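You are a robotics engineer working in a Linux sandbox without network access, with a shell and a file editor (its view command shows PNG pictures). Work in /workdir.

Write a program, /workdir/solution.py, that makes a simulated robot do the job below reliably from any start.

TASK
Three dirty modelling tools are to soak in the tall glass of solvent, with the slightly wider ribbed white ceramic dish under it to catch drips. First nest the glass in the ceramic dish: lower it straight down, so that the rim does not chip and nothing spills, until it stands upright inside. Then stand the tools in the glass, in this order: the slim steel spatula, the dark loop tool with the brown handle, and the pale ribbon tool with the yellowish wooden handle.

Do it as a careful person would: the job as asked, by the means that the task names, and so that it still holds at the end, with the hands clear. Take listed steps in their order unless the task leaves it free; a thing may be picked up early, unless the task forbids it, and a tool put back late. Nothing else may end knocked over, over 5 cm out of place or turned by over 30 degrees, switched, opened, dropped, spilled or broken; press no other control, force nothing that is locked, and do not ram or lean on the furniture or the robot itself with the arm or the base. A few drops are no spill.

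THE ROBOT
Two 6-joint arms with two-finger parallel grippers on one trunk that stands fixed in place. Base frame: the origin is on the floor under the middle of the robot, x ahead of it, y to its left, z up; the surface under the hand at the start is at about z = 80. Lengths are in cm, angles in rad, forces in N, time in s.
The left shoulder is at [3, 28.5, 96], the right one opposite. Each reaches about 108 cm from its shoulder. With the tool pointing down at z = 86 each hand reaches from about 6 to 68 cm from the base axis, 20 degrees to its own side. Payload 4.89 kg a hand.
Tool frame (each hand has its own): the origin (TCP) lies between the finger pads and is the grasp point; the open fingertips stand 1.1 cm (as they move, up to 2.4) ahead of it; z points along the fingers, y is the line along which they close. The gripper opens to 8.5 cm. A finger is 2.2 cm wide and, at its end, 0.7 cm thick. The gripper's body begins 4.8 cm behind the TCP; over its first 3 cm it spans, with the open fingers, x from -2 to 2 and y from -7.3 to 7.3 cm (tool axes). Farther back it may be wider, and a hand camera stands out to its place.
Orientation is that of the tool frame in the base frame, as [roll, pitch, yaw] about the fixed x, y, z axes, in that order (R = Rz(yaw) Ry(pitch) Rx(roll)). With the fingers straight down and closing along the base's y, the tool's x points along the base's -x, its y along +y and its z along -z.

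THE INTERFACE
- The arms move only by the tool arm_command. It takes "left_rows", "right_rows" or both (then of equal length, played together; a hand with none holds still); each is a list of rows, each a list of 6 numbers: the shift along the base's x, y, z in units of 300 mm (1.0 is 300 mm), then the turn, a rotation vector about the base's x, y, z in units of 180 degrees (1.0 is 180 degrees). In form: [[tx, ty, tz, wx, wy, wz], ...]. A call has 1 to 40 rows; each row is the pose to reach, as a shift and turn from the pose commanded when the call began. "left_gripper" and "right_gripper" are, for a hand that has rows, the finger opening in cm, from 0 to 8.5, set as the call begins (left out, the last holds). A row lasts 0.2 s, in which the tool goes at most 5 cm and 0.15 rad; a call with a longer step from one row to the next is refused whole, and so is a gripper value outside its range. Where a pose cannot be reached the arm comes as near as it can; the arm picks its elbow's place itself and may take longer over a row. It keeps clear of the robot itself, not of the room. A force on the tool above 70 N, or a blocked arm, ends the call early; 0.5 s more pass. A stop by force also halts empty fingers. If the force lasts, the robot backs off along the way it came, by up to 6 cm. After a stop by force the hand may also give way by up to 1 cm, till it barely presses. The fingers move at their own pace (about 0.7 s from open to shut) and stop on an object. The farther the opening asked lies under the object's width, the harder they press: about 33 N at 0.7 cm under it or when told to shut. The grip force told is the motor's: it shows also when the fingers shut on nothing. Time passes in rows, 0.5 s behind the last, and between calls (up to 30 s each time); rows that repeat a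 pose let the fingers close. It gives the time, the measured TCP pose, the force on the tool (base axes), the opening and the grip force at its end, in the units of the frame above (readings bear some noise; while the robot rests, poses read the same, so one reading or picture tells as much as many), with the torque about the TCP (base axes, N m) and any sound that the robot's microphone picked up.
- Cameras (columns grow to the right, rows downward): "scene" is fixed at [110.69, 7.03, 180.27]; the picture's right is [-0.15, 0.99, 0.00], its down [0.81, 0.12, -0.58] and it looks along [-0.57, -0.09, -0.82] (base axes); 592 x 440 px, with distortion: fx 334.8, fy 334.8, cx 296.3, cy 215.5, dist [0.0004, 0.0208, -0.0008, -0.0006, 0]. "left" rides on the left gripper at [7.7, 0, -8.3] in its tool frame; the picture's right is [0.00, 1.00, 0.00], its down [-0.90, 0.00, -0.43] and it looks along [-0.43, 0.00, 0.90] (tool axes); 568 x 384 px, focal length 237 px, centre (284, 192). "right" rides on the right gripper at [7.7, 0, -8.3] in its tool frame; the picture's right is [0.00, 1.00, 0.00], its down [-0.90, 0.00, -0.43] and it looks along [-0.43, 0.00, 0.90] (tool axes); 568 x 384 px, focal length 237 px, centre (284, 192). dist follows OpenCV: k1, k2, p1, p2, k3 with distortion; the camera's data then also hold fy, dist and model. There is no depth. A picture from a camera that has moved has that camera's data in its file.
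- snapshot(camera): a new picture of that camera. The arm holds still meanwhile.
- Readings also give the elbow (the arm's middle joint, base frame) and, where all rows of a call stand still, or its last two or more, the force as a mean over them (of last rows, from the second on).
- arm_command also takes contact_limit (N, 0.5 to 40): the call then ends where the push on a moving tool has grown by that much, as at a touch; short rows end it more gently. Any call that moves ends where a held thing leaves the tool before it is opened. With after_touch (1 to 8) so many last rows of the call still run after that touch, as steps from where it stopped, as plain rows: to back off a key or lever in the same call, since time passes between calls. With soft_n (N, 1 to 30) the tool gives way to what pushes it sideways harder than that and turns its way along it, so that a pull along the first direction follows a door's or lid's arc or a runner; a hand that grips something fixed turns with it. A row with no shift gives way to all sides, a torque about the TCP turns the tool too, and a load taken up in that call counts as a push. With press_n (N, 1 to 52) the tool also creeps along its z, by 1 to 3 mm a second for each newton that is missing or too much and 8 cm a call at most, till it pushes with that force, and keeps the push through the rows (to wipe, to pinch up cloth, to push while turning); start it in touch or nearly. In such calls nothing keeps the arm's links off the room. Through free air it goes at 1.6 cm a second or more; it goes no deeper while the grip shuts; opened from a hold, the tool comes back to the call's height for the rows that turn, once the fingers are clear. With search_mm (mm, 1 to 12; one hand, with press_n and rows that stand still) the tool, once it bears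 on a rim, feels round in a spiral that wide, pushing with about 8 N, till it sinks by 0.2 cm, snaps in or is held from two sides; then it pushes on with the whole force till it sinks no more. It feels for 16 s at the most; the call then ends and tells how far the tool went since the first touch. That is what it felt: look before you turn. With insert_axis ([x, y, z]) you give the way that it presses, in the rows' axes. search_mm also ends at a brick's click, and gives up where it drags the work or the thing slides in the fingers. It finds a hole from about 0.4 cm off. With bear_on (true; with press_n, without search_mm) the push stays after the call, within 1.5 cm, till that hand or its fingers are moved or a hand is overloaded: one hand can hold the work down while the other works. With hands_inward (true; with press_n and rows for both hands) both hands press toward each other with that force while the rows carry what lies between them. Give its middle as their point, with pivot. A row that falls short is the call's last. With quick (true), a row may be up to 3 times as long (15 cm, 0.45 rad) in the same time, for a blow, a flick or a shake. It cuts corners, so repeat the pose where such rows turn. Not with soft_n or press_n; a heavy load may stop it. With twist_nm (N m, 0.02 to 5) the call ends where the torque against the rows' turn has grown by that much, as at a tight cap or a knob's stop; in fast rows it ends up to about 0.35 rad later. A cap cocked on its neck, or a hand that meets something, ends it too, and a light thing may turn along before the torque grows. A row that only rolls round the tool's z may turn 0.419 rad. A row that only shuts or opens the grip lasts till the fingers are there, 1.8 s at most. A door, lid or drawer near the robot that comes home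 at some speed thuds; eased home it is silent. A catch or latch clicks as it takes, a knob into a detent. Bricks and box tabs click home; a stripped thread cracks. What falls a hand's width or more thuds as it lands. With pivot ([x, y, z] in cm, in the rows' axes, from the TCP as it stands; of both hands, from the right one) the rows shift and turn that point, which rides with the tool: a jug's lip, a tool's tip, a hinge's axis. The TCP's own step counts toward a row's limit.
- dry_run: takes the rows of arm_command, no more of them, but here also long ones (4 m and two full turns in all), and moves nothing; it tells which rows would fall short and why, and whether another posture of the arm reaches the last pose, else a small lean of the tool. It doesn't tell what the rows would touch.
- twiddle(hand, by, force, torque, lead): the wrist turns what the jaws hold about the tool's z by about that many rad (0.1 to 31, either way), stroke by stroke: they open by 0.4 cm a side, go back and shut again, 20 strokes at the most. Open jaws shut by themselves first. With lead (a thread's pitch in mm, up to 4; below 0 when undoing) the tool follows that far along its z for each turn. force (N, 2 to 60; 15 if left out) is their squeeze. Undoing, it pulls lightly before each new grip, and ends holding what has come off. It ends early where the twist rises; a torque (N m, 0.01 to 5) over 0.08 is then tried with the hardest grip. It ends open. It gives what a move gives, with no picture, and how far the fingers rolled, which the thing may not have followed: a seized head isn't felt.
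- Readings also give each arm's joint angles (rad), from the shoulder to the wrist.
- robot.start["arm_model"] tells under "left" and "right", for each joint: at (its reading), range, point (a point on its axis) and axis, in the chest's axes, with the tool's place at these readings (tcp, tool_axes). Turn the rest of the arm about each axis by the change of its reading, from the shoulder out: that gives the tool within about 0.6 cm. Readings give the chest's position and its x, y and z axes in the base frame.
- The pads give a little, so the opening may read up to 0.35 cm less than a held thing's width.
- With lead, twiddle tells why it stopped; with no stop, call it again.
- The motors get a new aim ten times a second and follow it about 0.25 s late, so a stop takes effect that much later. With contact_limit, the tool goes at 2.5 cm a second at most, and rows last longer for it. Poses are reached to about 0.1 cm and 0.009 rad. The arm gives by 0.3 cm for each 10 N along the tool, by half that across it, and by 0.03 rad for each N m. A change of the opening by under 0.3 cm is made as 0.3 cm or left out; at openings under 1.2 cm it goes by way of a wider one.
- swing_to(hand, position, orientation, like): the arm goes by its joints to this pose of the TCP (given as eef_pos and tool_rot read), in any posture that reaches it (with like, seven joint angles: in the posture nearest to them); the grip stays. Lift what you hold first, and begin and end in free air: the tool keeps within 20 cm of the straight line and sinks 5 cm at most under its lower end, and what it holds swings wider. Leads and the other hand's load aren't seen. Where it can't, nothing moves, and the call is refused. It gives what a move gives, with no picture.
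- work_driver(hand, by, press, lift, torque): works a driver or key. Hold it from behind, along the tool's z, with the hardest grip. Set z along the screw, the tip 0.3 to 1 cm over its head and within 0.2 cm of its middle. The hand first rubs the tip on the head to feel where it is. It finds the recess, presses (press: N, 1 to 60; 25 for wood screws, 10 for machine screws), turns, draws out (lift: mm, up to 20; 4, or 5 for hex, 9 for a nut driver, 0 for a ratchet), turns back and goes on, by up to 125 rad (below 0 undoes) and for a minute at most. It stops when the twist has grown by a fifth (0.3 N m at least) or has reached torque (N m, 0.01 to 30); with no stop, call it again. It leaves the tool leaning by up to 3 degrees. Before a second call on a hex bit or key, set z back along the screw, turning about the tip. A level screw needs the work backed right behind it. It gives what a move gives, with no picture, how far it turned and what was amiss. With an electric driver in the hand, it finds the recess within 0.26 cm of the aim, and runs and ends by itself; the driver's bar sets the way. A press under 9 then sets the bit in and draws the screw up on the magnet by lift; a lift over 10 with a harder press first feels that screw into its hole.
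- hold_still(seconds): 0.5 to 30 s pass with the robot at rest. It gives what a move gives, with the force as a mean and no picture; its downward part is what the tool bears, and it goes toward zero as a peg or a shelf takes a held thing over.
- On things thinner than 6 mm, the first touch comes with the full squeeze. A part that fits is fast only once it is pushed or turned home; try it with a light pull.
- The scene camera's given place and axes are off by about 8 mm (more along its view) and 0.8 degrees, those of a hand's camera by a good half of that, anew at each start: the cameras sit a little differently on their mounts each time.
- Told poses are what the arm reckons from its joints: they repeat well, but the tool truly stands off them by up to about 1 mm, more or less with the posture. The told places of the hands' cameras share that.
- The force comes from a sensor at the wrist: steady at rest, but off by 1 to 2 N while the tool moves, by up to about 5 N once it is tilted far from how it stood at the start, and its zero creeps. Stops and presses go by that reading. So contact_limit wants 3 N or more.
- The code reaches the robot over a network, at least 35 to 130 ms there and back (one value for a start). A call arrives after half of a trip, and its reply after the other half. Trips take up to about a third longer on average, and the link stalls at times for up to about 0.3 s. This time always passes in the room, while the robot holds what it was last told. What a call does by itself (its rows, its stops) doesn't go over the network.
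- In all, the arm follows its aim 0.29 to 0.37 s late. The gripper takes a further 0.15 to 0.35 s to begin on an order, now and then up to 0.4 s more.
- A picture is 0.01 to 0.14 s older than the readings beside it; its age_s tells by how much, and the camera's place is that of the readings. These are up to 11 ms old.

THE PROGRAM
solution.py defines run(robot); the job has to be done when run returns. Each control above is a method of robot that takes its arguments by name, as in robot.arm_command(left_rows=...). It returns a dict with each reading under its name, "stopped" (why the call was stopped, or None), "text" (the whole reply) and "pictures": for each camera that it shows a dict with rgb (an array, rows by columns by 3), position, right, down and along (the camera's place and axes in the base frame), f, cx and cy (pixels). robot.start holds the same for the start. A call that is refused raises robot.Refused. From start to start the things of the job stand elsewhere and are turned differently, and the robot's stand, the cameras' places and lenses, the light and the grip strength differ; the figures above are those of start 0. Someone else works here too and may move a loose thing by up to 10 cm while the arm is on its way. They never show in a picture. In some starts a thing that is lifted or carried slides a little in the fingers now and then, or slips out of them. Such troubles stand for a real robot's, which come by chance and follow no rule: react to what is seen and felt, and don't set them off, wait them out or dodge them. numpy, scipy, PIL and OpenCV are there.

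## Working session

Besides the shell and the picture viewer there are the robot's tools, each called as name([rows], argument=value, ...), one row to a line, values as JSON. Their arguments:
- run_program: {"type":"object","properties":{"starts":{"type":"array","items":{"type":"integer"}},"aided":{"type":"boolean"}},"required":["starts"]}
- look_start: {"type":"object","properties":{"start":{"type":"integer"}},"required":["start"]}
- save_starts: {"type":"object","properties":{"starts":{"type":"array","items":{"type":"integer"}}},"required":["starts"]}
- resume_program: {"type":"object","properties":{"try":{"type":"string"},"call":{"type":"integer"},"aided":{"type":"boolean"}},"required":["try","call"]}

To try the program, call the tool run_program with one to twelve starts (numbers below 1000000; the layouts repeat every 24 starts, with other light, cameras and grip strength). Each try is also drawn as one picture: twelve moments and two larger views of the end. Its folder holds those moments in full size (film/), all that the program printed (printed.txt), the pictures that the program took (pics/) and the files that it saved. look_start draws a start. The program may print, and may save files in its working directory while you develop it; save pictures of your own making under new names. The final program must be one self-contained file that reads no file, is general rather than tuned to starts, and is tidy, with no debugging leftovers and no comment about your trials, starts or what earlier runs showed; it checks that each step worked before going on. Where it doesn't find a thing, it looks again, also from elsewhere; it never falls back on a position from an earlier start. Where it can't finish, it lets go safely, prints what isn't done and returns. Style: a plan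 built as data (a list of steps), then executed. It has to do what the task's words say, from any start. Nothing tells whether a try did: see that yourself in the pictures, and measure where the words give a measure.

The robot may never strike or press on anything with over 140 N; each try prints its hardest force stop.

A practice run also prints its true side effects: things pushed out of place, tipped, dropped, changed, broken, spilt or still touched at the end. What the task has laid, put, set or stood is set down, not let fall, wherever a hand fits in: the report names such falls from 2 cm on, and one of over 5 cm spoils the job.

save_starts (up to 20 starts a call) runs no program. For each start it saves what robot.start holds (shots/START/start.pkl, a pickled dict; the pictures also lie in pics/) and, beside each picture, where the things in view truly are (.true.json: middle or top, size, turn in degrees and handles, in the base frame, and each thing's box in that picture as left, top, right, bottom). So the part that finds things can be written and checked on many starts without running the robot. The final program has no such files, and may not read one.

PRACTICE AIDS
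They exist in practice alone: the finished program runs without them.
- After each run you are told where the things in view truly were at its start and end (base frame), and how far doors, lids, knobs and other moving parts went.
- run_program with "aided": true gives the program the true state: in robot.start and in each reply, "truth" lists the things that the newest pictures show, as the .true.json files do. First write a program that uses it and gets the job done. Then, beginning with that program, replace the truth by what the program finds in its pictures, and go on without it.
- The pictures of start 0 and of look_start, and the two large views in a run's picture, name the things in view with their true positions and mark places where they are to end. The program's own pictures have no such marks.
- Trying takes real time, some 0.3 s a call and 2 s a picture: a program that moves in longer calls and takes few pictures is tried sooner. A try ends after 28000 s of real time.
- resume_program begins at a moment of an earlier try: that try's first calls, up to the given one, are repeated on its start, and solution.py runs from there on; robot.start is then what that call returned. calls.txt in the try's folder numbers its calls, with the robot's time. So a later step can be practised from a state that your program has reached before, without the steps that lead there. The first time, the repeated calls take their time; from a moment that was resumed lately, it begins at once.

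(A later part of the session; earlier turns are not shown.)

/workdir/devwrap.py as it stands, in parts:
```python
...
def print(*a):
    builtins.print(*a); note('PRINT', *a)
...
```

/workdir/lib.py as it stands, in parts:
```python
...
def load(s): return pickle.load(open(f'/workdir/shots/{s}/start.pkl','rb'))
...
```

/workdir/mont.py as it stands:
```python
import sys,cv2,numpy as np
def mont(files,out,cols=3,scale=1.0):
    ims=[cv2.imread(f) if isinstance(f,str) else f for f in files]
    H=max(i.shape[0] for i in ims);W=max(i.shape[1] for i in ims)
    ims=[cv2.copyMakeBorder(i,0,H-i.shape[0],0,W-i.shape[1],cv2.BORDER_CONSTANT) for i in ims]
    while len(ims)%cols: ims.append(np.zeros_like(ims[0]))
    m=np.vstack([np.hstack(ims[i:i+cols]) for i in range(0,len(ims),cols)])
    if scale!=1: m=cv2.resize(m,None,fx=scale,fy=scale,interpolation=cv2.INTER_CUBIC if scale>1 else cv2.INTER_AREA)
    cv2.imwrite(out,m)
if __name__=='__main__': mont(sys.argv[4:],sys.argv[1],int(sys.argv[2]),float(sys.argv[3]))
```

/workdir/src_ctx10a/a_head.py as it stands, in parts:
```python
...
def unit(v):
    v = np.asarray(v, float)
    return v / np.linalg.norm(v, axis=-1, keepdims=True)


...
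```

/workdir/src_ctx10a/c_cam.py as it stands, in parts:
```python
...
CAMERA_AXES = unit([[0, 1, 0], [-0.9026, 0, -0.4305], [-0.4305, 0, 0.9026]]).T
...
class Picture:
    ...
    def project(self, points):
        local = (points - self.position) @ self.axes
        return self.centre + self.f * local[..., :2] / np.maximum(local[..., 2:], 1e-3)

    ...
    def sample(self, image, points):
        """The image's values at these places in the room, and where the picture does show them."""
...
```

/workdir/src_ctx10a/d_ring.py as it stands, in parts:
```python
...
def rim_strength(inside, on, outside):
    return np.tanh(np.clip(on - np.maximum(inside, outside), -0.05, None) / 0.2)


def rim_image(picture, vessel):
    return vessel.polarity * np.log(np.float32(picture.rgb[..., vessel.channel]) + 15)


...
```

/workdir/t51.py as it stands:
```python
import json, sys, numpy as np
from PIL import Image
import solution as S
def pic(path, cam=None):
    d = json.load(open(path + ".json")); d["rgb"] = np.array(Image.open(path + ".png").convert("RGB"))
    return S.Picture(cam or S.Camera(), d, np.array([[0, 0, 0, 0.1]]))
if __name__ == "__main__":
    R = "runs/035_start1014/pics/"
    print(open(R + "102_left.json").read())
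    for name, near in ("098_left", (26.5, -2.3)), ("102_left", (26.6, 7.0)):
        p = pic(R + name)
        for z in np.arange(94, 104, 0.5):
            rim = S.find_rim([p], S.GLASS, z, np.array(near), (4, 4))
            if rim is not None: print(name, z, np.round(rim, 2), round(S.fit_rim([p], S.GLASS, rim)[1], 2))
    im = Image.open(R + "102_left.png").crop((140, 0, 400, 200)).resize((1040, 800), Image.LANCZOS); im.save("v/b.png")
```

```bash
cd /workdir && cat > t60.py <<'EOF'
import glob, json, os, pickle, numpy as np, solution as S
from t51 import pic
def held_pics():
    out = []
    for run in sorted(glob.glob('runs/03[0-5]_*') + glob.glob('runs/04[6-9]_*') + glob.glob('runs/05*')):
        fs = sorted(f[:-5] for f in glob.glob(run + '/pics/*.json') if 'true' not in f and 'scene' not in f)
        for a, b in zip(fs, fs[1:]):
            na, nb = (int(os.path.basename(x)[:3]) for x in (a, b))
            if nb == na + 1 and na > 70 and a[-4:] != b[-4:]:
                p = pic(b); R = p.told_axes @ S.CAMERA_AXES.T; tcp = p.told_position - R @ S.CAMERA_AT
                lean = np.degrees(np.arccos(-R[2, 2]))
                if abs(R[2, 1]) < 0.03 and (abs(lean - 70) < 1.5 or abs(lean - 62) < 1.5) and R[2, 0] > 0 and tcp[2] < 103:
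                    out.append((a, b, tcp, R, lean))
    return out
if __name__ == '__main__':
    out = held_pics(); pickle.dump(out, open('held.pkl', 'wb'))
    for a, b, tcp, R, lean in out: print(b, np.round(tcp, 1), round(lean))
EOF
python3 t60.py | awk '{printf "%s | ", $0} NR%2==0{print ""}'
```

```text
runs/030_start37/pics/099_right [35.5  0.8 88.2] 70 | runs/030_start38/pics/097_left [28.8 13.7 88.3] 70 | 
runs/030_start39/pics/098_right [39.5 10.3 88.1] 70 | runs/030_start40/pics/099_right [36.9 -6.2 88.2] 70 | 
runs/030_start51/pics/099_right [26.6  2.2 88.2] 70 | runs/030_start60/pics/100_right [34.4 15.9 88.1] 70 | 
runs/031_start26/pics/097_right [ 35.5 -13.8  88.2] 70 | runs/031_start28/pics/099_right [23.6 -4.2 88.2] 70 | 
runs/031_start28/pics/135_left [24.   2.7 88.3] 70 | runs/031_start38/pics/097_left [28.8 13.6 88.3] 70 | 
runs/031_start40/pics/099_right [36.9 -6.3 88.2] 70 | runs/031_start42/pics/097_right [38.4 -7.1 88.2] 70 | 
runs/031_start44/pics/099_right [39.1  1.2 88.1] 70 | runs/031_start45/pics/099_right [32.8 -5.9 88.2] 70 | 
runs/031_start46/pics/100_right [29.1 -9.2 88.2] 70 | runs/032_start17/pics/101_left [27.6 16.1 94.9] 70 | 
runs/032_start23/pics/107_left [29.9 20.3 94.6] 70 | runs/032_start28/pics/100_right [23.7 -4.2 94.5] 70 | 
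runs/032_start48/pics/097_right [31.7 -0.2 94.5] 70 | runs/033_start13/pics/102_right [35.7  1.1 90.6] 70 | 
runs/033_start13/pics/105_right [35.7  1.  94.5] 70 | runs/033_start14/pics/099_left [29.  13.5 89.1] 70 | 
runs/033_start14/pics/129_left [28.8 13.8 94.5] 70 | runs/033_start7/pics/099_right [ 32.5 -12.9  91.9] 70 | 
runs/033_start7/pics/102_right [ 32.5 -13.   94.5] 70 | runs/033_start9/pics/101_right [ 36.2 -10.9  93.1] 70 | 
runs/033_start9/pics/104_right [ 36.3 -10.9  94.2] 70 | runs/034_start1000/pics/104_right [36.8 -6.2 94.5] 70 | 
runs/034_start1001/pics/100_left [27.6 16.5 97.6] 62 | runs/034_start1002/pics/098_right [38.4 -6.7 94.5] 70 | 
runs/034_start1003/pics/101_right [ 29.5 -23.4  94.5] 70 | runs/034_start1004/pics/102_right [39.2  1.2 94.4] 70 | 
runs/034_start1006/pics/102_right [29.  -9.1 94.4] 70 | runs/034_start1008/pics/096_right [31.3 -0.4 94.5] 70 | 
runs/034_start1009/pics/103_right [27.7  8.9 94.5] 70 | runs/034_start1011/pics/101_right [26.7  2.4 94.5] 70 | 
runs/035_start1012/pics/097_right [23.8 -4.4 94.4] 70 | runs/035_start1012/pics/100_right [23.8 -4.3 95.4] 70 | 
runs/035_start1013/pics/102_right [31.6 -6.9 94.5] 70 | runs/035_start1013/pics/105_right [31.6 -6.8 95.7] 70 | 
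runs/035_start1014/pics/099_right [26.4 -2.4 94.5] 70 | runs/035_start1015/pics/100_right [ 32.6 -13.1  94.5] 70 | 
runs/035_start1016/pics/102_right [25.9 -4.2 94.4] 70 | runs/035_start1017/pics/101_right [ 35.9 -11.1  94.5] 70 | 
runs/035_start1018/pics/102_right [31.4  7.7 94.5] 70 | runs/035_start1018/pics/105_right [31.4  7.7 96. ] 70 | 
runs/035_start1019/pics/099_right [34.9 -9.4 94.5] 70 | runs/035_start1020/pics/103_right [34.4 15.6 94.6] 70 | 
runs/035_start1021/pics/101_right [35.7  0.9 94.4] 70 | runs/035_start1022/pics/099_left [28.7 13.7 94.6] 70 | 
runs/035_start1023/pics/100_right [39.3 10.1 94.5] 70 | runs/046_start1014/pics/100_right [26.3 -2.4 94.5] 70 | 
runs/046_start1014/pics/104_right [26.5  6.9 94.4] 70 | runs/047_start1003/pics/099_right [ 29.6 -23.5 100.1] 62 | 
runs/047_start1003/pics/126_right [ 29.4 -23.6 100. ] 62 | runs/047_start1003/pics/132_right [ 22.8 -17.1  93.5] 62 | 
runs/047_start1014/pics/099_right [ 26.4  -2.4 100.1] 62 | runs/047_start1014/pics/129_right [ 26.3  -2.3 100.1] 62 | 
runs/047_start1014/pics/135_right [26.5  6.7 93.5] 62 | runs/048_start1024/pics/102_right [36.9 -6.1 94.5] 70 | 
runs/048_start1024/pics/105_right [35.4  3.  94.3] 70 | runs/048_start1025/pics/101_left [27.7 16.4 94.5] 70 | 
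runs/048_start1025/pics/104_left [23.9 25.2 94.5] 70 | runs/048_start1026/pics/099_right [38.2 -7.1 94.5] 70 | 
runs/048_start1026/pics/103_right [44.5 -0.3 94.6] 70 | runs/048_start1027/pics/099_right [ 29.5 -23.4  94.4] 70 | 
runs/048_start1027/pics/128_right [ 29.3 -23.5  94.5] 70 | runs/048_start1027/pics/161_right [ 29.1 -23.9  94.5] 70 | 
runs/048_start1027/pics/164_right [ 22.8 -17.1  94.4] 70 | runs/048_start1028/pics/102_right [39.1  0.8 94.5] 70 | 
runs/048_start1028/pics/106_right [39.5 10.1 94.3] 70 | runs/048_start1029/pics/101_right [32.9 -6.  94.5] 70 | 
runs/048_start1029/pics/104_right [30.2  3.  94.7] 70 | runs/048_start1030/pics/104_right [29.1 -9.  94.5] 70 | 
runs/048_start1030/pics/107_right [26.8  0.1 94.6] 70 | runs/048_start1031/pics/100_left [29.9 20.5 94.6] 70 | 
runs/048_start1031/pics/104_left [30.5 29.8 94.5] 70 | runs/048_start1031/pics/138_left [29.8 20.5 94.5] 70 | 
runs/048_start1031/pics/141_left [30.5 29.7 94.5] 70 | runs/048_start1031/pics/170_left [29.8 20.5 94.7] 70 | 
runs/048_start1031/pics/174_left [30.5 29.7 94.3] 70 | runs/048_start1032/pics/097_right [31.7 -0.3 94.4] 70 | 
runs/048_start1032/pics/101_right [38.3  6.2 94.6] 70 | runs/048_start1033/pics/102_right [27.6  9.1 94.6] 70 | 
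runs/048_start1033/pics/105_right [27.1 18.3 94.6] 70 | runs/048_start1034/pics/098_right [ 35.4 -13.6  94.5] 70 | 
runs/048_start1034/pics/101_right [ 27.9 -19.1  94.6] 70 | runs/048_start1035/pics/102_right [26.6  2.3 94.5] 70 | 
runs/048_start1035/pics/105_right [26.3 11.7 94.6] 70 | /workdir/t60.py:11: RuntimeWarning: invalid value encountered in arccos
  lean = np.degrees(np.arccos(-R[2, 2]))
```

```bash
cd /workdir && cat > t61.py <<'EOF'
import pickle, numpy as np, cv2, solution as S
from t51 import pic
from mont import mont
H = pickle.load(open('held.pkl', 'rb'))
def outline(p, centres, R0=3.11, r=0.2, d=0.07, k=0.25):
    """edge strength along the outer and inner outlines of the rim"""
    points = np.asarray(centres)[..., None, :] + R0 * S.SPOKES
    fl = S.unit(np.cross(np.cross(S.UP, S.SPOKES), points - p.position))
    img = np.log(cv2.GaussianBlur(p.grey, (0, 0), 0.8) + 15)
    v, seen = p.sample(img, np.array([points + o * fl for o in (-r - d, -r + d, r - d, r + d)]))
    e = np.tanh(np.maximum(np.abs(v[0] - v[1]), 0) / k), np.tanh(np.abs(v[2] - v[3]) / k)
    seen = seen.all(axis=0)
    return [(x * seen).sum(axis=-1) / np.maximum(seen.sum(axis=-1), 24) for x in e]
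if __name__ == '__main__':
    ims = []
    for a, b, tcp, R, lean in [H[i] for i in (27, 28, 31, 33, 36, 38, 45, 55, 66, 73, 77, 83)]:
        p = pic(b); im = p.rgb[..., ::-1].copy()
        c = tcp + S.UP * (14.9 - (7 if lean > 66 else 10))
        for u, v in p.project(c + 3.11 * S.SPOKES): cv2.circle(im, (int(u), int(v)), 1, (0, 255, 0), -1)
        cv2.putText(im, b[5:], (5, 375), 0, 0.6, (255, 255, 255)); ims.append(im)
    mont(ims, 'v/a.png', 3, 0.95)
EOF
python3 t61.py
```

```text
(no output)
```

View /workdir/v/a.png

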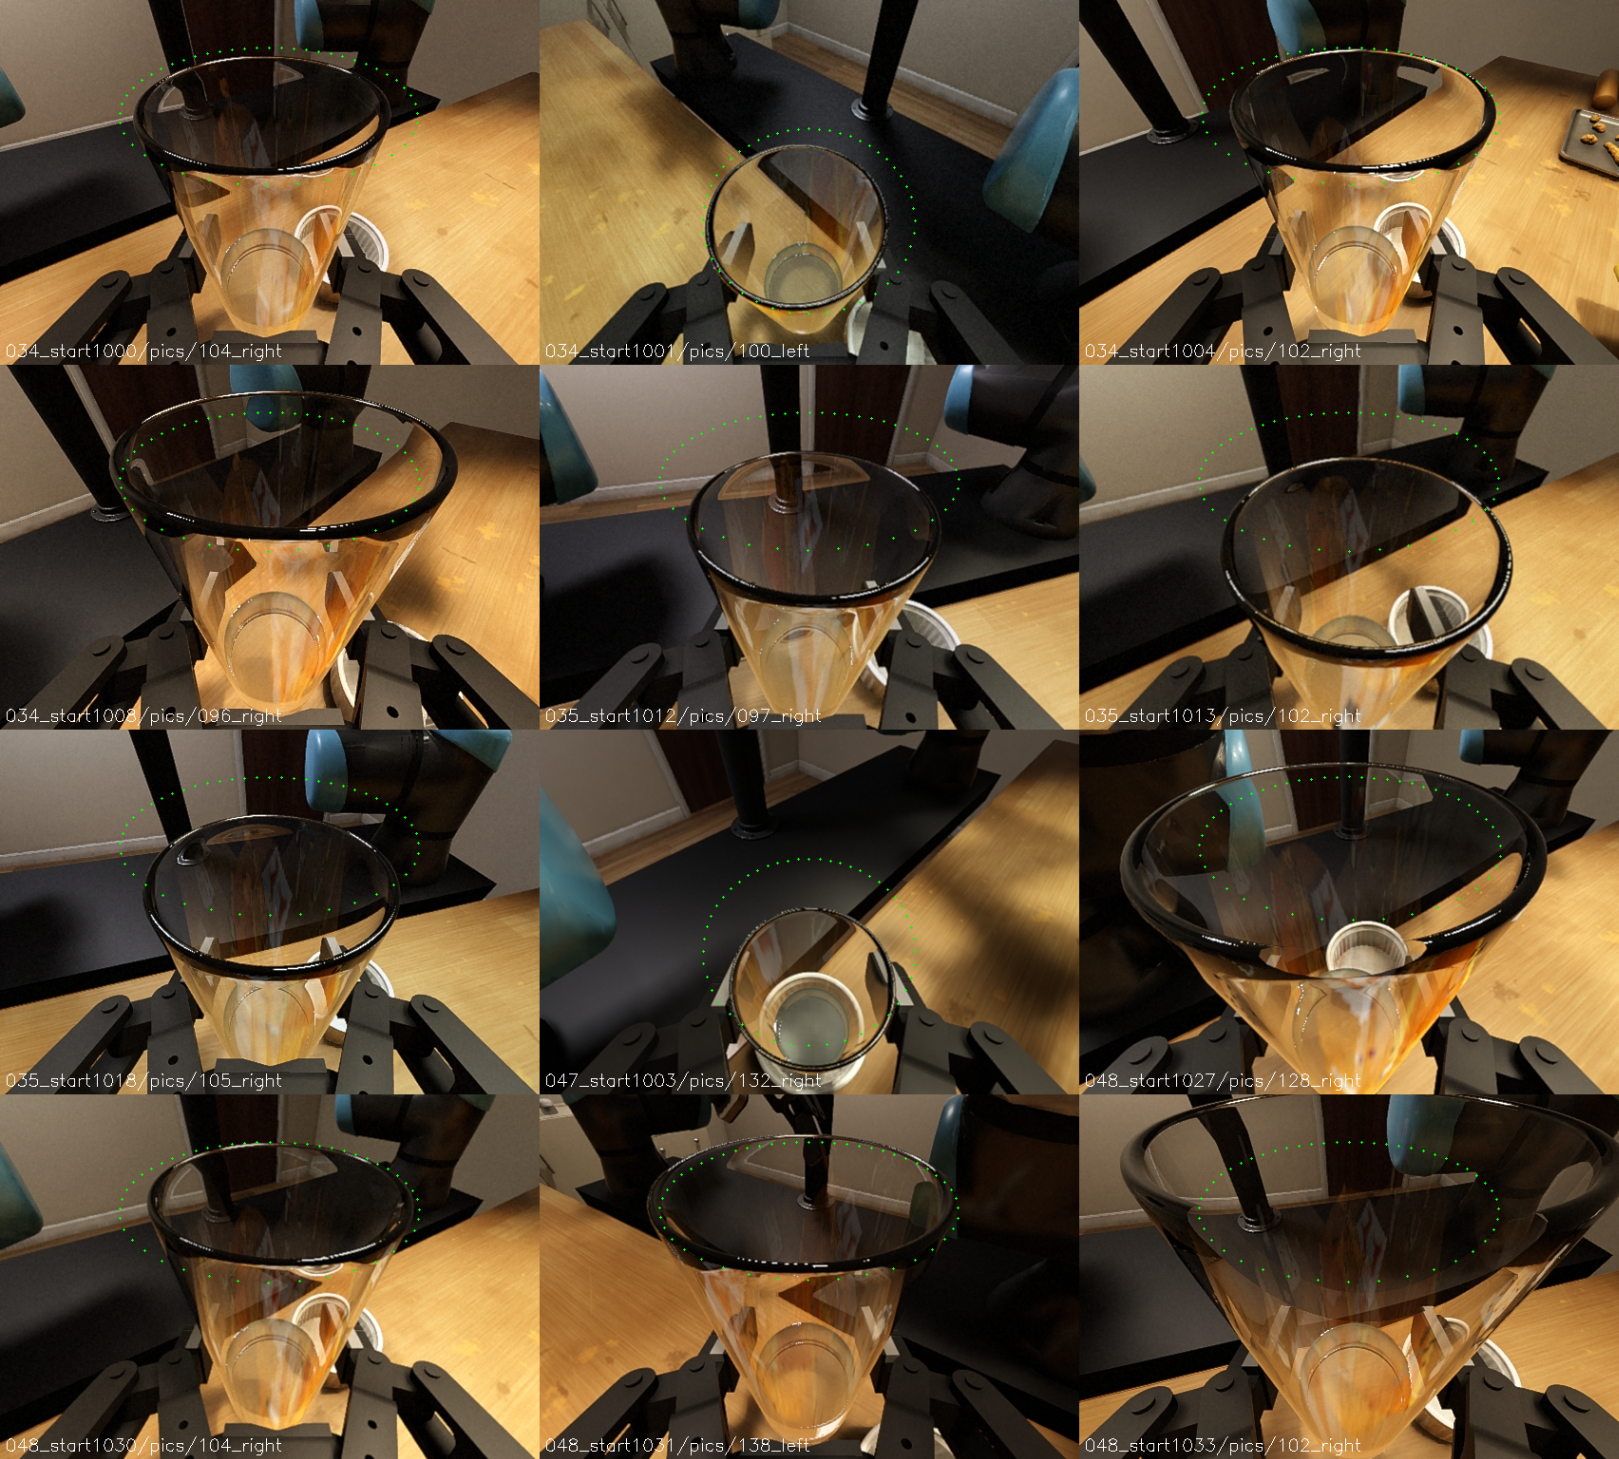

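```bash
cd /workdir && cat > t62.py <<'EOF'
import pickle, sys, numpy as np, cv2, solution as S
from dataclasses import replace
from t51 import pic
from mont import mont
H = pickle.load(open('held.pkl', 'rb'))
def score(p, img, centres, mode, flank=0.32, R0=3.11):
    points = np.asarray(centres)[..., None, :] + R0 * S.SPOKES
    fl = flank * S.unit(np.cross(np.cross(S.UP, S.SPOKES), points - p.position))
    v, seen = p.sample(img, np.array([points - fl, points, points + fl]))
    seen = seen.all(axis=0)
    if mode == 0:
        seen &= np.maximum(v[0], v[2]) < -np.log(50); s = S.rim_strength(*v)
    elif mode == 1: s = S.rim_strength(*v)
    elif mode == 2: s = np.tanh(np.minimum(np.abs(v[1] - v[0]), np.abs(v[1] - v[2])) / 0.2)
    return (s * seen).sum(-1) / np.maximum(seen.sum(-1), 24)
res = []
for a, b, tcp, R, lean in H[15::2]:
    p = pic(b); img = S.rim_image(p, S.GLASS)
    c = tcp + S.UP * (14.9 - (7 if lean > 66 else 10))
    f = S.unit(R[:, 2] * [1, 1, 0]); l = np.cross(S.UP, f)
    g = np.stack(np.meshgrid(np.arange(-1.6, 1.6, 0.12), np.arange(-.72, .73, 0.12), np.arange(-3.5, 1.5, 0.12), indexing='ij'), -1).reshape(-1, 3)
    cs = c + g @ np.array([f, l, S.UP])
    row = []
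    for mode in 0, 1, 2:
        s = np.concatenate([score(p, img, x, mode) for x in np.array_split(cs, 10)]); i = s.argmax()
        far = np.linalg.norm(g - g[i], axis=1) > 0.8
        row.append('%s %.2f/%.2f' % (np.round(g[i], 1), s[i], s[far].max()))
    print(b[5:], *row, sep='  ')
EOF
time python3 t62.py
```

```text
032_start17/pics/101_left  [ 0.2 -0.1  0.8] 0.79/0.49  [ 0.1 -0.1  0.8] 0.51/0.31  [0.1 0.  0.8] 0.82/0.70
032_start28/pics/100_right  [-0.8 -0.4  1.3] 0.66/0.46  [-0.8 -0.4  1.3] 0.70/0.31  [-0.8 -0.4  1.3] 0.82/0.66
033_start13/pics/102_right  [ 0.1 -0.5 -0.1] 0.85/0.68  [ 0.4 -0.6 -0.6] 0.45/0.32  [ 0.2 -0.5 -0.3] 0.91/0.67
033_start14/pics/099_left  [-0.3  0.1  0.2] 0.82/0.62  [-0.3  0.1  0.2] 0.39/0.37  [-0.2  0.1  0.2] 0.85/0.71
033_start7/pics/099_right  [ 0.1 -0.2 -1. ] 0.78/0.55  [-0.3  0.7  1.2] 0.49/0.46  [ 0.1 -0.1 -0.7] 0.85/0.73
033_start9/pics/101_right  [ 0.7  0.2 -0.1] 0.78/0.60  [ 0.7  0.2 -0.1] 0.48/0.29  [ 0.6  0.1 -0. ] 0.84/0.77
034_start1000/pics/104_right  [ 0.8  0.1 -0.6] 0.72/0.56  [ 1.3  0.6 -0.9] 0.40/0.35  [ 0.8  0.  -0.5] 0.89/0.75
034_start1002/pics/098_right  [0.1 0.4 1.2] 0.61/0.47  [ 0.7 -0.1  0.9] 0.45/0.44  [-0.   0.7  1.2] 0.90/0.69
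034_start1004/pics/102_right  [ 0.4 -0.1 -0.1] 0.81/0.80  [ 1.  -0.6 -0.6] 0.45/0.40  [ 0.7 -0.4 -0.3] 0.88/0.72
034_start1008/pics/096_right  [-0.4 -0.1  0.6] 0.89/0.62  [-0.4  0.   0.6] 0.52/0.29  [-0.3 -0.1  0.6] 0.86/0.81
034_start1011/pics/101_right  [ 0.4  0.1 -0.9] 0.86/0.63  [ 0.7  0.4 -1.2] 0.46/0.39  [ 0.4  0.2 -0.9] 0.87/0.74
035_start1012/pics/100_right  [ 0.1 -0.1 -1.3] 0.85/0.60  [-0.  -0.2 -1.2] 0.43/0.36  [ 0.1 -0.1 -1.3] 0.87/0.68
035_start1013/pics/105_right  [-0.9 -0.4 -1.5] 0.77/0.42  [-0.9 -0.4 -1.5] 0.49/0.32  [-0.8 -0.4 -1.2] 0.86/0.66
035_start1015/pics/100_right  [-1.2  0.2  0.2] 0.96/0.59  [-1.2  0.2  0.2] 0.53/0.30  [-1.2  0.2  0.2] 0.88/0.71
035_start1017/pics/101_right  [-0.4 -0.2  0.1] 0.83/0.63  [-0.5 -0.2  0.1] 0.50/0.31  [-0.4 -0.1  0.1] 0.84/0.71
035_start1018/pics/105_right  [-0.2  0.  -1.3] 0.95/0.90  [-0.2  0.  -1.3] 0.52/0.48  [-0.2 -0.1 -1.2] 0.87/0.79
035_start1020/pics/103_right  [-0.   0.1 -0.1] 0.83/0.62  [-0.   0.1 -0.1] 0.45/0.32  [-0.2  0.1 -0. ] 0.90/0.80
035_start1022/pics/099_left  [-0.4 -0.5  0.6] 0.75/0.56  [-1.  -0.6  1.2] 0.51/0.41  [-0.3 -0.4  0.6] 0.83/0.76
046_start1014/pics/100_right  [0.3 0.  0.3] 0.70/0.60  [-0.  -0.2  0.5] 0.39/0.37  [-0.2 -0.1  0.5] 0.88/0.85
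047_start1003/pics/099_right  [-1.6  0.1 -3.5] 0.56/0.44  [-1.6  0.1 -3.5] 0.40/0.32  [-1.6 -0.1 -3.1] 0.79/0.71
047_start1003/pics/132_right  [-0.3 -0.1 -2.9] 0.78/0.44  [-0.3 -0.1 -2.9] 0.57/0.28  [-0.3 -0.1 -2.8] 0.84/0.72
047_start1014/pics/129_right  [ 0.3  0.  -2.5] 0.87/0.47  [ 0.2  0.  -2.5] 0.36/0.23  [ 0.2  0.  -2.1] 0.85/0.68
048_start1024/pics/102_right  [ 0.8  0.6 -0.4] 0.75/0.44  [ 0.6  0.4 -0.3] 0.39/0.29  [ 0.7  0.5 -0.3] 0.87/0.77
048_start1025/pics/101_left  [-0.4  0.1  0.5] 0.68/0.52  [-0.4  0.1  0.5] 0.50/0.28  [-0.4  0.2  0.6] 0.85/0.70
048_start1026/pics/099_right  [-0.   0.1 -0.4] 0.89/0.47  [-0.   0.1 -0.4] 0.68/0.39  [-0.   0.1 -0.4] 0.88/0.69
048_start1027/pics/099_right  [-1.   0.1  0.6] 0.66/0.56  [-1.2  0.5  1.3] 0.42/0.41  [-0.8  0.2  0.6] 0.86/0.77
048_start1027/pics/161_right  [-1.1  0.1  0.6] 0.68/0.63  [-1.1  0.1  0.6] 0.34/0.33  [-1.1  0.1  0.6] 0.93/0.74
048_start1028/pics/102_right  [ 1.3  0.5 -0.4] 0.72/0.41  [ 1.2  0.6 -0.4] 0.33/0.31  [ 1.   0.6 -0.3] 0.89/0.65
048_start1029/pics/101_right  [ 0.1  0.1 -0.7] 0.91/0.69  [ 0.1  0.1 -0.7] 0.51/0.35  [ 0.1  0.  -0.6] 0.86/0.77
048_start1030/pics/104_right  [ 0.7 -0.4 -0.3] 0.82/0.63  [ 0.7 -0.4 -0.3] 0.43/0.25  [ 0.6 -0.2 -0.3] 0.88/0.75
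048_start1031/pics/100_left  [0.4 0.1 0.1] 0.74/0.44  [-0.4 -0.4  1.3] 0.48/0.47  [0.4 0.1 0.1] 0.88/0.82
048_start1031/pics/138_left  [0.2 0.2 0.1] 0.68/0.63  [-1.1 -0.7  1.2] 0.50/0.43  [0.2 0.  0.1] 0.88/0.86
048_start1031/pics/170_left  [-0.   0.2  0.2] 0.51/0.48  [ 0.6 -0.2 -0.3] 0.36/0.33  [0.7 0.2 0.1] 0.82/0.73
048_start1032/pics/097_right  [ 0.2  0.1 -0.5] 0.84/0.74  [-0.   0.2 -0.3] 0.45/0.42  [ 0.1  0.1 -0.4] 0.89/0.79
048_start1033/pics/102_right  [-0.9 -0.2  1.3] 0.58/0.55  [-0.9 -0.2  1.3] 0.54/0.45  [-0.5  0.1  1.2] 0.76/0.72
048_start1034/pics/098_right  [-0.2 -0.2  0.2] 0.80/0.57  [-0.  -0.4  0.2] 0.41/0.31  [ 0.1 -0.4  0.2] 0.94/0.77
048_start1035/pics/102_right  [-0.2  0.4  0.1] 0.87/0.62  [-0.2  0.4  0.1] 0.45/0.31  [-0.2  0.4  0.1] 0.86/0.72
real	0m15.920s
user	0m12.231s
sys	0m4.982s
```

```bash
cd /workdir && sed -n 80,137p src/c_cam.py; grep -n "robot_balls\|clear_of(" src/*.py; sed -n 175,391p src/f_tool.py; cat lib.py
```

```text
                seen.ravel()[:len(pixels)].reshape(shape) > 0)


def crossing(a, pixels_a, b, pixels_b):
    """Where the rays of two pictures pass each other, and by how many pixels they miss."""
    u, v, base = a.rays(pixels_a), b.rays(pixels_b), b.position - a.position
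    normal = np.cross(u, v)
    square = np.sum(normal ** 2, axis=1) + 1e-9
    s, t = (np.sum(np.cross(base, ray) * normal, axis=1) / square for ray in (v, u))
    points = (a.position + s[:, None] * u + b.position + t[:, None] * v) / 2
    return points, a.f * (normal @ base) / np.sqrt(square) / np.maximum((s + t) / 2, 1.0)


def calibrate(pictures, cameras):
    """Refine both cameras' mounts so that rays to the same marks meet, and the table is flat."""
    sift = cv2.SIFT_create(1500, contrastThreshold=0.012, enable_precise_upscale=True)
    marks = [sift.detectAndCompute(np.uint8(255 * (p.grey / 255) ** 0.7), cv2.erode(p.free, np.ones((9, 9))))
             for p in pictures]
    pairs = []
    for (a, (keys_a, traits_a)), (b, (keys_b, traits_b)) in itertools.combinations(zip(pictures, marks), 2):
        if not 6 < np.linalg.norm(a.position - b.position) < 50 or min(len(keys_a), len(keys_b)) < 20:
            continue
        matches = [m for m, n in cv2.BFMatcher().knnMatch(traits_a, traits_b, k=2) if m.distance < 0.75 * n.distance]
        if len(matches) < 15:
            continue
        in_a = np.array([keys_a[m.queryIdx].pt for m in matches])
        in_b = np.array([keys_b[m.trainIdx].pt for m in matches])
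        points, miss = crossing(a, in_a, b, in_b)
        good = (np.abs(miss) < 9) & (points[:, 2] > TABLE_Z - 4) & (points[:, 2] < TABLE_Z + 32)
        pairs.append((a, in_a[good], b, in_b[good]))
    if sum(len(pair[1]) for pair in pairs) < 200:
        raise Failed("the survey pictures share too few marks to calibrate the cameras")

    def errors(x, on_table):
        for camera, values in zip(cameras, x.reshape(2, 6)):
            camera.mount[:] = values * np.repeat([0.01, 0.5], 3)
        points, miss = (np.concatenate(part) for part in zip(*(crossing(*pair) for pair in pairs)))
        return np.r_[miss, 1.5 * (points[on_table, 2] - TABLE_Z), 0.5 * x], points

    x, on_table = np.zeros(12), []
    for tolerance in (2.0, 0.6, 0.4):
        x = optimize.least_squares(lambda v: errors(v, on_table)[0], x, loss="cauchy", f_scale=tolerance,
                                   max_nfev=15).x
        on_table = np.abs(errors(x, on_table)[1][:, 2] - TABLE_Z) < 0.7
    for picture in pictures:
        picture.free = picture.clear_of(picture.robot_balls, 0.3)


def balance_colours(pictures, cameras):
    """Take each camera's colour cast from how it shows the bare table in front of the robot."""
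    table = level_grid((25, -40), (50, 40), 1.0, TABLE_Z)
    for camera in cameras:
        samples = [p.sample(p.rgb, table) for p in pictures if p.camera is camera]
        colours = np.float32(np.vstack([values[seen] for values, seen in samples]))
        cast = np.median(colours / (colours.sum(axis=1, keepdims=True) + 1), axis=0) / BENCH_COLOUR
        camera.cast = cast / cast.mean()


src/c_cam.py:19:    def __init__(self, camera, data, robot_balls):
src/c_cam.py:25:        self.robot_balls = robot_balls
src/c_cam.py:26:        self.free = self.clear_of(robot_balls, 0.3 if self.mount.any() else 0.9)
src/c_cam.py:62:    def clear_of(self, balls, margin):
src/c_cam.py:125:        picture.free = picture.clear_of(picture.robot_balls, 0.3)
src/g_plan.py:201:    def clear_of(self, centre, R, foot=0.0):
src/g_plan.py:215:        return ([self.clear_of(glass, self.pick), self.at(glass, self.pick), self.beside(glass, dish, CARRY_HEIGHT)],
src/g_plan.py:217:                 self.at(dish, self.place, DISH.floor), self.clear_of(dish, self.place, DISH.floor)])
src/g_plan.py:236:                                                         plan.clear_of(centre, plan.pick, foot))]
src/h_job.py:247:        start = plan.clear_of(rims[GLASS], plan.pick)
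src/h_job.py:253:                if self.body.feel(hand, p + share * (plan.clear_of(p, R)[0] - p), R, step=0.45):
src/h_job.py:326:        self.body.move(hand, *plan.clear_of(p, R, plan.foot(p)), step=1.0)
        """From the room into a hand's frame."""
        return replace(self, butt=(self.butt - p) @ R, axis=self.axis @ R)

    def balls(self, count=16):
        stations = np.linspace(0.3, self.tool.length - self.tool.tip_radius, count)
        solid = [part for part in self.tool.parts if part.weight > 0]
        radii = np.interp(stations, [part.start + part.length / 2 for part in solid], [part.radius for part in solid])
        return np.column_stack([self.at(stations), np.r_[radii[:-1], self.tool.tip_radius]])


def rod_scores(pictures, tool, butts, axes, parts=()):
    """How well the pictures show the tool (or these parts for it) at each of these places, from 0 to 1."""
    parts = parts or tool.parts
    sums, counts = np.zeros((2, len(parts), len(butts)))
    for picture in pictures:
        sides = unit(np.cross(axes, butts + axes * tool.length / 2 - picture.position))[:, None, None]
        for index, part in enumerate(parts):
            stations = part.start + np.arange(part.length)[:, None] + [0.17, 0.5, 0.83]
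            line = butts[:, None, None] + stations[..., None] * axes[:, None, None]
            tones, seen = picture.sample(picture.tones, line + np.multiply.outer(across(part.radius), sides))
            tones = tones.mean(axis=3)
            seen = seen[1:-1].all(axis=(0, 3)) & (tones[..., 0].max(axis=0) > DEEP_SHADE)
            weights = np.where(seen, 1.0, 0.25)
            evidence = np.where(seen, rod_evidence(tones, part.finish), 0.15)
            sums[index] += np.sum(weights * evidence, axis=1)
            counts[index] += weights.sum(axis=1)
    return tool_score(parts, sums / counts)


def fit_rod(pictures, rod, side, pivot, steps, parts=()):
    """Refine a rod. The steps: along it, toward side, across both, and turns about pivot toward the last two."""
    frame = aimed(rod.axis, side).T[[2, 0, 1]]

    def places(x):
        axes = unit(rod.axis + x[:, 3:] @ frame[1:])
        return rod.at(pivot) + x[:, :3] @ frame - pivot * axes, axes

    def score(x):
        return rod_scores(pictures, rod.tool, *places(x), parts)

    best = climb(score, np.zeros(5), steps)[None]
    butts, axes = places(best)
    return Rod(rod.tool, butts[0], axes[0], float(score(best)[0]))


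def laid_on(bench, rod):
    """The rod, given from above, resting on the ground under it."""
    stations = np.linspace(0, rod.tool.length, 16)
    slope, level = np.polyfit(stations, bench.height(rod.at(stations)), 1)
    return replace(rod, butt=np.r_[rod.butt[:2], level + 0.35], axis=unit(np.r_[unit(rod.axis[:2]), slope]))


def top_view(pictures, bench, low, high):
    """The pictures blended into one view from straight above, and the place of each of its cells."""
    grid = level_grid(low, high, TOP_CELL)
    grid[..., 2] = bench.height(grid) + 0.35
    total, weights = np.zeros(grid.shape, np.float32), np.zeros(grid.shape[:2], np.float32)
    for picture in pictures:
        tones, seen = picture.sample(picture.tones, grid)
        coarse = grid[2::5, 2::5]
        offsets = picture.position - coarse
        sharpness = bench.in_sight(picture.position, coarse) * (offsets[..., 2] / np.sum(offsets ** 2, axis=-1)) ** 4
        weight = cv2.resize(np.float32(1e6 * sharpness), seen.shape[::-1]) * seen
        weight *= cv2.blur(np.float32(weight > 0), (15, 15)) ** 4
        lit = np.float32(seen & (tones[..., 0] > DEEP_SHADE))
        tones[..., 0] -= cv2.blur((tones[..., 0] - USUAL_LIGHT) * lit, (61, 61)) / (cv2.blur(lit, (61, 61)) + 0.2)
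        total += tones * weight[..., None]
        weights += weight
    roughness = cv2.morphologyEx(np.float32(grid[..., 2]), cv2.MORPH_GRADIENT, np.ones((7, 7)))
    usable = (weights > 1e-3) & (roughness < 1.8) & bench.covers(grid)
    return np.where(usable[..., None], total / (weights[..., None] + 1e-9), np.nan).astype(np.float32), grid


def distinct(rods, count):
    """The best rods, without those that repeat a better one."""
    kept = []
    for rod in sorted(rods, key=lambda rod: -rod.score):
        if all(np.linalg.norm(rod.at(3.5) - better.at(3.5)) > 3 and np.linalg.norm(rod.middle - better.middle) > 3
               for better in kept):
            kept.append(rod)
    return kept[:count]


def shifted(image, right, down):
    """The image as seen so many cm farther right and down."""
    return cv2.warpAffine(image, np.float32([[1, 0, -right / TOP_CELL], [0, 1, -down / TOP_CELL]]), image.shape[1::-1])


def row_evidence(image, radius, finish):
    """How much each place in an image of tones looks like a rod that lies along its rows."""
    return np.hstack([np.nan_to_num(rod_evidence([shifted(band, 0, w) for w in across(radius)], finish))
                      for band in np.array_split(image, 1 + image.size // 250000, axis=1)])


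def lying_candidates(view, grid, tool, count, blurred):
    """The likeliest places of the tool in a top view, best first."""
    parts = blurred and tool.blurred_parts or tool.parts
    middle, found = np.array(view.shape[1::-1]) / 2, []
    for azimuth in np.radians(np.arange(0, 180, 2.5)):
        axes = np.column_stack([heading(azimuth)[1::-1], heading(azimuth + np.pi / 2)[1::-1]])
        size = np.int32(2 * middle @ np.abs(axes))
        to_view = np.column_stack([axes, middle - axes @ size / 2])
        turned = cv2.warpAffine(view, to_view, size, flags=cv2.INTER_LINEAR | cv2.WARP_INVERSE_MAP,
                                borderValue=(np.nan,) * 3)
        turned = cv2.filter2D(turned, -1, np.full((1, round(1 / TOP_CELL)), TOP_CELL))
        pieces = {key: row_evidence(turned, *key) for key in {(part.radius, part.finish) for part in parts}}
        for way in (1,) if tool.two_ended else (1, -1):
            score = tool_score(parts, [
                shifted(cv2.blur(pieces[part.radius, part.finish], (round(part.length / TOP_CELL) - 4, 1)),
                        way * (part.start + part.length / 2), 0) for part in parts])
            for _ in range(count):
                _, best, _, (column, row) = cv2.minMaxLoc(score)
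                cv2.circle(score, (column, row), round(3 / TOP_CELL), 0, -1)
                butt = grid[0, 0] + TOP_CELL * np.r_[(to_view @ [column, row, 1])[::-1], 0]
                found.append(Rod(tool, butt, way * heading(azimuth), best))
    return distinct(found, count)


def supported(bench, tool, butts, axes):
    """How believable it is that the tool rests there, neither sunk into the ground nor floating, from 0 to 1."""
    points = butts[:, None] + np.linspace(0, tool.length, 6)[:, None] * axes[:, None]
    ground = bench.height(points[:, :, None] + 3.0 * SPOKES[::6])
    sunk = (ground.min(axis=-1) - points[..., 2]).max(axis=-1)
    afloat = (points[..., 2] - ground.max(axis=-1)).min(axis=-1) - 0.9
    return 1 / (1 + np.maximum(0, np.maximum(sunk, afloat)) ** 2)


def in_depth(pictures, bench, picture, rod):
    """Slide a rod's ends along one picture's rays to where all the pictures agree best."""
    heights = np.arange(TABLE_Z + 0.3, TABLE_Z + 9.5, 0.3)
    butts, tips = (picture.on_level(picture.project(end), z.ravel())
                   for end, z in zip((rod.butt, rod.tip), np.meshgrid(heights, heights)))
    axes = unit(tips - butts)
    butts = (butts + tips - axes * rod.tool.length) / 2
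    scores = rod_scores(pictures, rod.tool, butts, axes) * supported(bench, rod.tool, butts, axes)
    best = np.argmax(scores - 0.1 * np.abs(axes[:, 2]))
    return Rod(rod.tool, butts[best], axes[best], scores[best])


def spotted(pictures, bench, tool, centre, reach):
    """Likely places of a tool round centre, on the table or on what stands there, each seen in one picture."""
    low, high = centre[:2] - reach, centre[:2] + reach
    ground = bench.height(level_grid(low, high, 1.0))
    raised = ground > TABLE_Z + 3
    levels = [np.median(ground[part]) + 0.4 for part in (raised, ~raised) if part.mean() > 0.03]
    rods = []
    for picture, level in itertools.product(pictures, levels):
        grid = level_grid(low, high, TOP_CELL, level)
        tones, seen = picture.sample(picture.tones, grid)
        tones[~seen] = np.nan
        blurred = np.linalg.norm(picture.position - centre) > 30
        rods += [in_depth(pictures, bench, picture, rod) for rod in lying_candidates(tones, grid, tool, 2, blurred)]
    return rods


def wire_score(pictures, rod):
    """How well the pictures show the tool's wire loop at the rod's tip, however it is rolled, from 0 to 1."""
    frame, corners = aimed(rod.axis, UP).T, np.array(rod.tool.wire)
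    starts, ends = corners[:-1:2], corners[1::2]
    marks = starts + np.linspace(0, 1, 5)[:, None, None] * (ends - starts)

    def score(x):
        spread = np.cos(x[:, 3:]) * frame[1] + np.sin(x[:, 3:]) * frame[0]
        planes = np.stack(np.broadcast_arrays(rod.axis, spread), axis=1)[:, None]
        points = (rod.butt + x[:, :3] @ frame)[:, None, None] + marks @ planes
        total = 0
        for picture in pictures:
            flanks = 0.22 * unit(np.cross((ends - starts) @ planes, points - picture.position))
            tones, seen = picture.sample(picture.tones, np.array([points - flanks, points, points + flanks]))
            left, on, right = tones[..., 0]
            ridge = np.maximum(on - np.maximum(left, right), np.minimum(left, right) - on)
            total = total + (np.tanh(np.maximum(ridge, 0) / 0.12) * seen.all(axis=0)).mean(axis=1)
        return np.prod(total / len(pictures) + 0.02, axis=1) ** (1 / len(starts))

    return float(score(climb(score, np.zeros(4), (0.1, 0.1, 0.12, 0.12))[None])[0])


def refined(pictures, rod):
    """The rod fitted in all its freedoms, whichever way round suits the pictures better."""
    def fit(start):
        found = fit_rod(pictures, start, start.left, 4.0, (0.25, 0.15, 0.2, 0.025, 0.035))
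        return replace(found, score=found.score * (0.5 + wire_score(pictures, found))) if rod.tool.wire else found

    rod = fit(rod)
    return rod if rod.tool.two_ended else max(rod, fit(rod.reversed()), key=lambda option: option.score)


def standing_in(pictures, rim, tools):
    """The places of these tools in the glass, each with its tip on the floor, leaning on the wall or on another."""
    depth = GLASS.height - GLASS.floor
    tips = level_grid((-2.4, -2.4), (2.5, 2.5), 0.6, -depth).reshape(-1, 3)
    tips = tips[np.linalg.norm(tips[:, :2], axis=1) < GLASS_BORE - 0.3]
    found = {}
    for tool in sorted(tools, key=lambda tool: -tool.parts[0].radius):
        rests = np.vstack([(GLASS_BORE - tool.parts[0].radius) * SPOKES, 1.6 * SPOKES[::3], 0.7 * SPOKES[::8]])
        rests += UP * min(0.0, tool.length - 0.3 - depth)
        axes = unit(tips[:, None] - rests).reshape(-1, 3)
        butts = rim + np.repeat(tips, len(rests), axis=0) - tool.length * axes
        scores = rod_scores(pictures, tool, butts, axes, tool.standing_parts)
        for rod in found.values():
            apart = np.linalg.norm(np.cross((butts + np.multiply.outer([1, 5], axes)) - rod.butt, rod.axis), axis=-1)
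            scores *= apart.mean(axis=0) > rod.tool.parts[0].radius + tool.parts[0].radius
        best = np.argmax(scores)
        found[tool] = fit_rod(pictures, Rod(tool, butts[best], axes[best]), heading(0), 2.0,
                              (0.15, 0.1, 0.1, 0.015, 0.015), tool.standing_parts)
    return found


def in_fingers(pictures, held, grip, p, R):
    """A held rod (in the hand's frame) as the pictures show it, in case it has slid or swung in the fingers."""
    slides, swings = (part.reshape(-1, 1) for part in np.meshgrid(np.arange(-2, 2.1, 0.2), np.arange(-1.3, 0.4, 0.02)))
    axes = turn(swings * [0, 1, 0]) @ held.axis
    butts = held.at(grip) + (slides - grip) * axes
    scores = rod_scores(pictures, held.tool, p + butts @ R.T, axes @ R.T, held.tool.held_parts)
    best = np.argmax(scores * (0.75 + 0.25 / (1 + slides ** 2 + (swings / 0.1) ** 2)).ravel())
    rod = Rod(held.tool, butts[best], axes[best]).carried(p, R)
    return fit_rod(pictures, rod, R[:, 1], grip, (0, 0.05, 0, 0.01, 0), held.tool.held_parts).seen_from(p, R)
import glob,pickle
for _f in sorted(glob.glob('/workdir/src/*.py')): exec(compile(open(_f).read(),_f,'exec'))
np.set_printoptions(precision=2,suppress=True,linewidth=170)
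def load(s): return pickle.load(open(f'/workdir/shots/{s}/start.pkl','rb'))
class FakeRobot:
    class Refused(Exception): pass
    def __init__(s,st): s.start=st
def robot_balls(arms,now):
    out=[]
    for h in HANDS:
        w=now[h+'_grip_width']
        c,r=arms[h].balls(np.array(now[h+'_joint angles'])[Arm.JOINTS],np.vstack([finger_balls(w),gripper_balls(w)])); out.append(np.column_stack([c[0],r]))
    return np.vstack(out)
def loadrun(path):
    L=pickle.load(open(path+'/log.pkl','rb')); st=load(0); arms={h:Arm(st,h) for h in HANDS}; mounts={h:Camera() for h in HANDS}
    P=[]
    for e in L:
        if e['cam']=='scene': continue
        p=Picture(mounts[e['cam']],e['pic'],robot_balls(arms,e['now'])); p.hand=e['cam']; p.tag=e['tag']; p.truth={t['name']:t for t in e.get('truth') or []}; p.now=e['now']; P.append(p)
    return P,mounts
RUNS=['runs/005_start0']+['runs/006_start%d'%i for i in range(1,9)]
def bgr(p): return np.uint8(p.rgb[...,::-1]).copy()
from mont import mont
def getrun(run):
    P,m=loadrun(run); M=pickle.load(open('mounts.pkl','rb'))
    if run not in M:
        calibrate([p for p in P if p.tag=='survey'],list(m.values())); M[run]={h:v.mount.copy() for h,v in m.items()}; pickle.dump(M,open('mounts.pkl','wb'))
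    for h in m: m[h].mount[:]=M[run][h]
    balance_colours([p for p in P if p.tag=='survey'],list(m.values()))
    for p in P: p.free=p.clear_of(p.robot_balls,0.3)
    return P
def truth0(run):
    s=int(run.split('start')[1])%24; d={}
    import json
    for c in ('left','right','scene'):
        for t in json.load(open(f'shots/{s}/pics/000_{c}.true.json'))['things']: d[t['name']]=t
    return d
def topview(cloud,k=4,lo=(10,-70),hi=(120,70)):
    n=((hi[0]-lo[0])*2,(hi[1]-lo[1])*2); H=np.full(n,np.nan); ij=np.int32((cloud[:,:2]-lo)*2); ok=(ij>=0).all(1)&(ij<n).all(1)
    o=np.argsort(cloud[ok,2]); H[tuple(ij[ok][o].T)]=cloud[ok,2][o]
    return colour(H,k)
def colour(H,k):
    v=np.uint8(np.interp(np.nan_to_num(H),[79,81,85,88,112],[0,40,80,190,255])); im=cv2.applyColorMap(v,cv2.COLORMAP_TURBO); im[np.isnan(H)]=255
    return cv2.resize(im,None,fx=k/2,fy=k/2,interpolation=cv2.INTER_NEAREST)
SURV=['runs/011_start%d'%i for i in (0,1,11,12,13,14)]
import os
def getcloud(run,P):
    f=run+'/cloud.npy'
    if not os.path.exists(f): np.save(f,surface_points([p for p in P if p.tag=='survey']))
    return np.load(f)
def getbench(run,P):
    T=truth0(run); return Bench(getcloud(run,P),[np.array(T[n]['centre']) for n in('tall glass','spirit dish')])

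def true_rod(run,name):
    sg,z0,sl,half={'steel spatula':(-1,85.78,0,7.85),'dark loop tool':(1,87.0,0,5.65),'pale ribbon tool':(1,86.65,-0.105,8.0)}[name]
    t=truth0(run)[name]; u=unit(heading(np.radians(t['yaw']+(1.0 if sg>0 else 0)))*sg+UP*sl); return np.array([*t['centre'][:2],z0])-half*u,u
def showtones(v):
    s=np.exp(np.clip(v[...,0],2,7)); g=(s*(1-v[...,1]+v[...,2]))/3; return np.uint8(np.clip(np.stack([g-v[...,2]*s,g,g+v[...,1]*s],-1),0,255))
def getlog(run,which=None):
    """pictures of a devwrap run, and its bench"""
    L=pickle.load(open(run+'/log.pkl','rb')); st=load(0); arms={h:Arm(st,h) for h in HANDS}; cams={h:Camera() for h in HANDS}
    for h,m in pickle.load(open(run+'/mounts.pkl','rb')).items(): cams[h].mount[:]=m
    P=[]
    for e in L:
        d=dict(e['pic']); d['rgb']=cv2.imdecode(d['rgb'],cv2.IMREAD_UNCHANGED)
        p=Picture(cams[e['cam']],d,robot_balls(arms,e['now'])); p.hand=e['cam']; p.tag=e['tag']; p.truth={t['name']:t for t in e.get('truth') or []}; p.now=e['now']; P.append(p)
    balance_colours([p for p in P if p.tag=='survey'],list(cams.values()))
    b=Bench.__new__(Bench); b.__dict__=pickle.load(open(run+'/bench.pkl','rb'))
    return P,b
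TOOLS={'steel spatula':SPATULA,'dark loop tool':LOOP_TOOL,'pale ribbon tool':RIBBON_TOOL}
COLL=['runs/014_start%d'%i for i in (2,3,5,9,12,14)]
def strip(p,butt,axis,length,k=20,w=2.5,m=2.5):
    side=unit(np.cross(axis,butt+axis*length/2-p.position))
    s,t=np.meshgrid(np.arange(-m,length+m,1/k),np.arange(-w,w,1/k))
    v,seen=p.sample(np.float32(p.rgb/p.camera.cast),butt+s[...,None]*axis+t[...,None]*side)
    return np.uint8(np.clip(v[...,::-1],0,255)*(0.5+0.5*seen[...,None]))
def parts_of(pics,rod,coloured=()):
    global tool_score
    keep=tool_score; out=[]
    def spy(parts,ev): out.append(np.array(ev)[:,0]); return keep(parts,ev)
    tool_score=spy
    try: s=rod_scores(pics,rod.tool,rod.butt[None],rod.axis[None],coloured)[0]
    finally: tool_score=keep
    return round(s,2),out[0]
import copyreg
def cached(run):
    f=run+'/P.pkl'
    if not os.path.exists(f):
        P,b=getlog(run)
        pickle.dump([(dict(p.__dict__,camera=None,rgb=np.uint8(p.rgb)),p.camera.cast) for p in P],open(f,'wb'))
    P=[]
    for d,cast in pickle.load(open(f,'rb')):
        p=Picture.__new__(Picture); p.__dict__=d; p.camera=Camera(); p.camera.cast=cast; P.append(p)
    b=Bench.__new__(Bench); b.__dict__=pickle.load(open(run+'/bench.pkl','rb'))
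    return P,b
```

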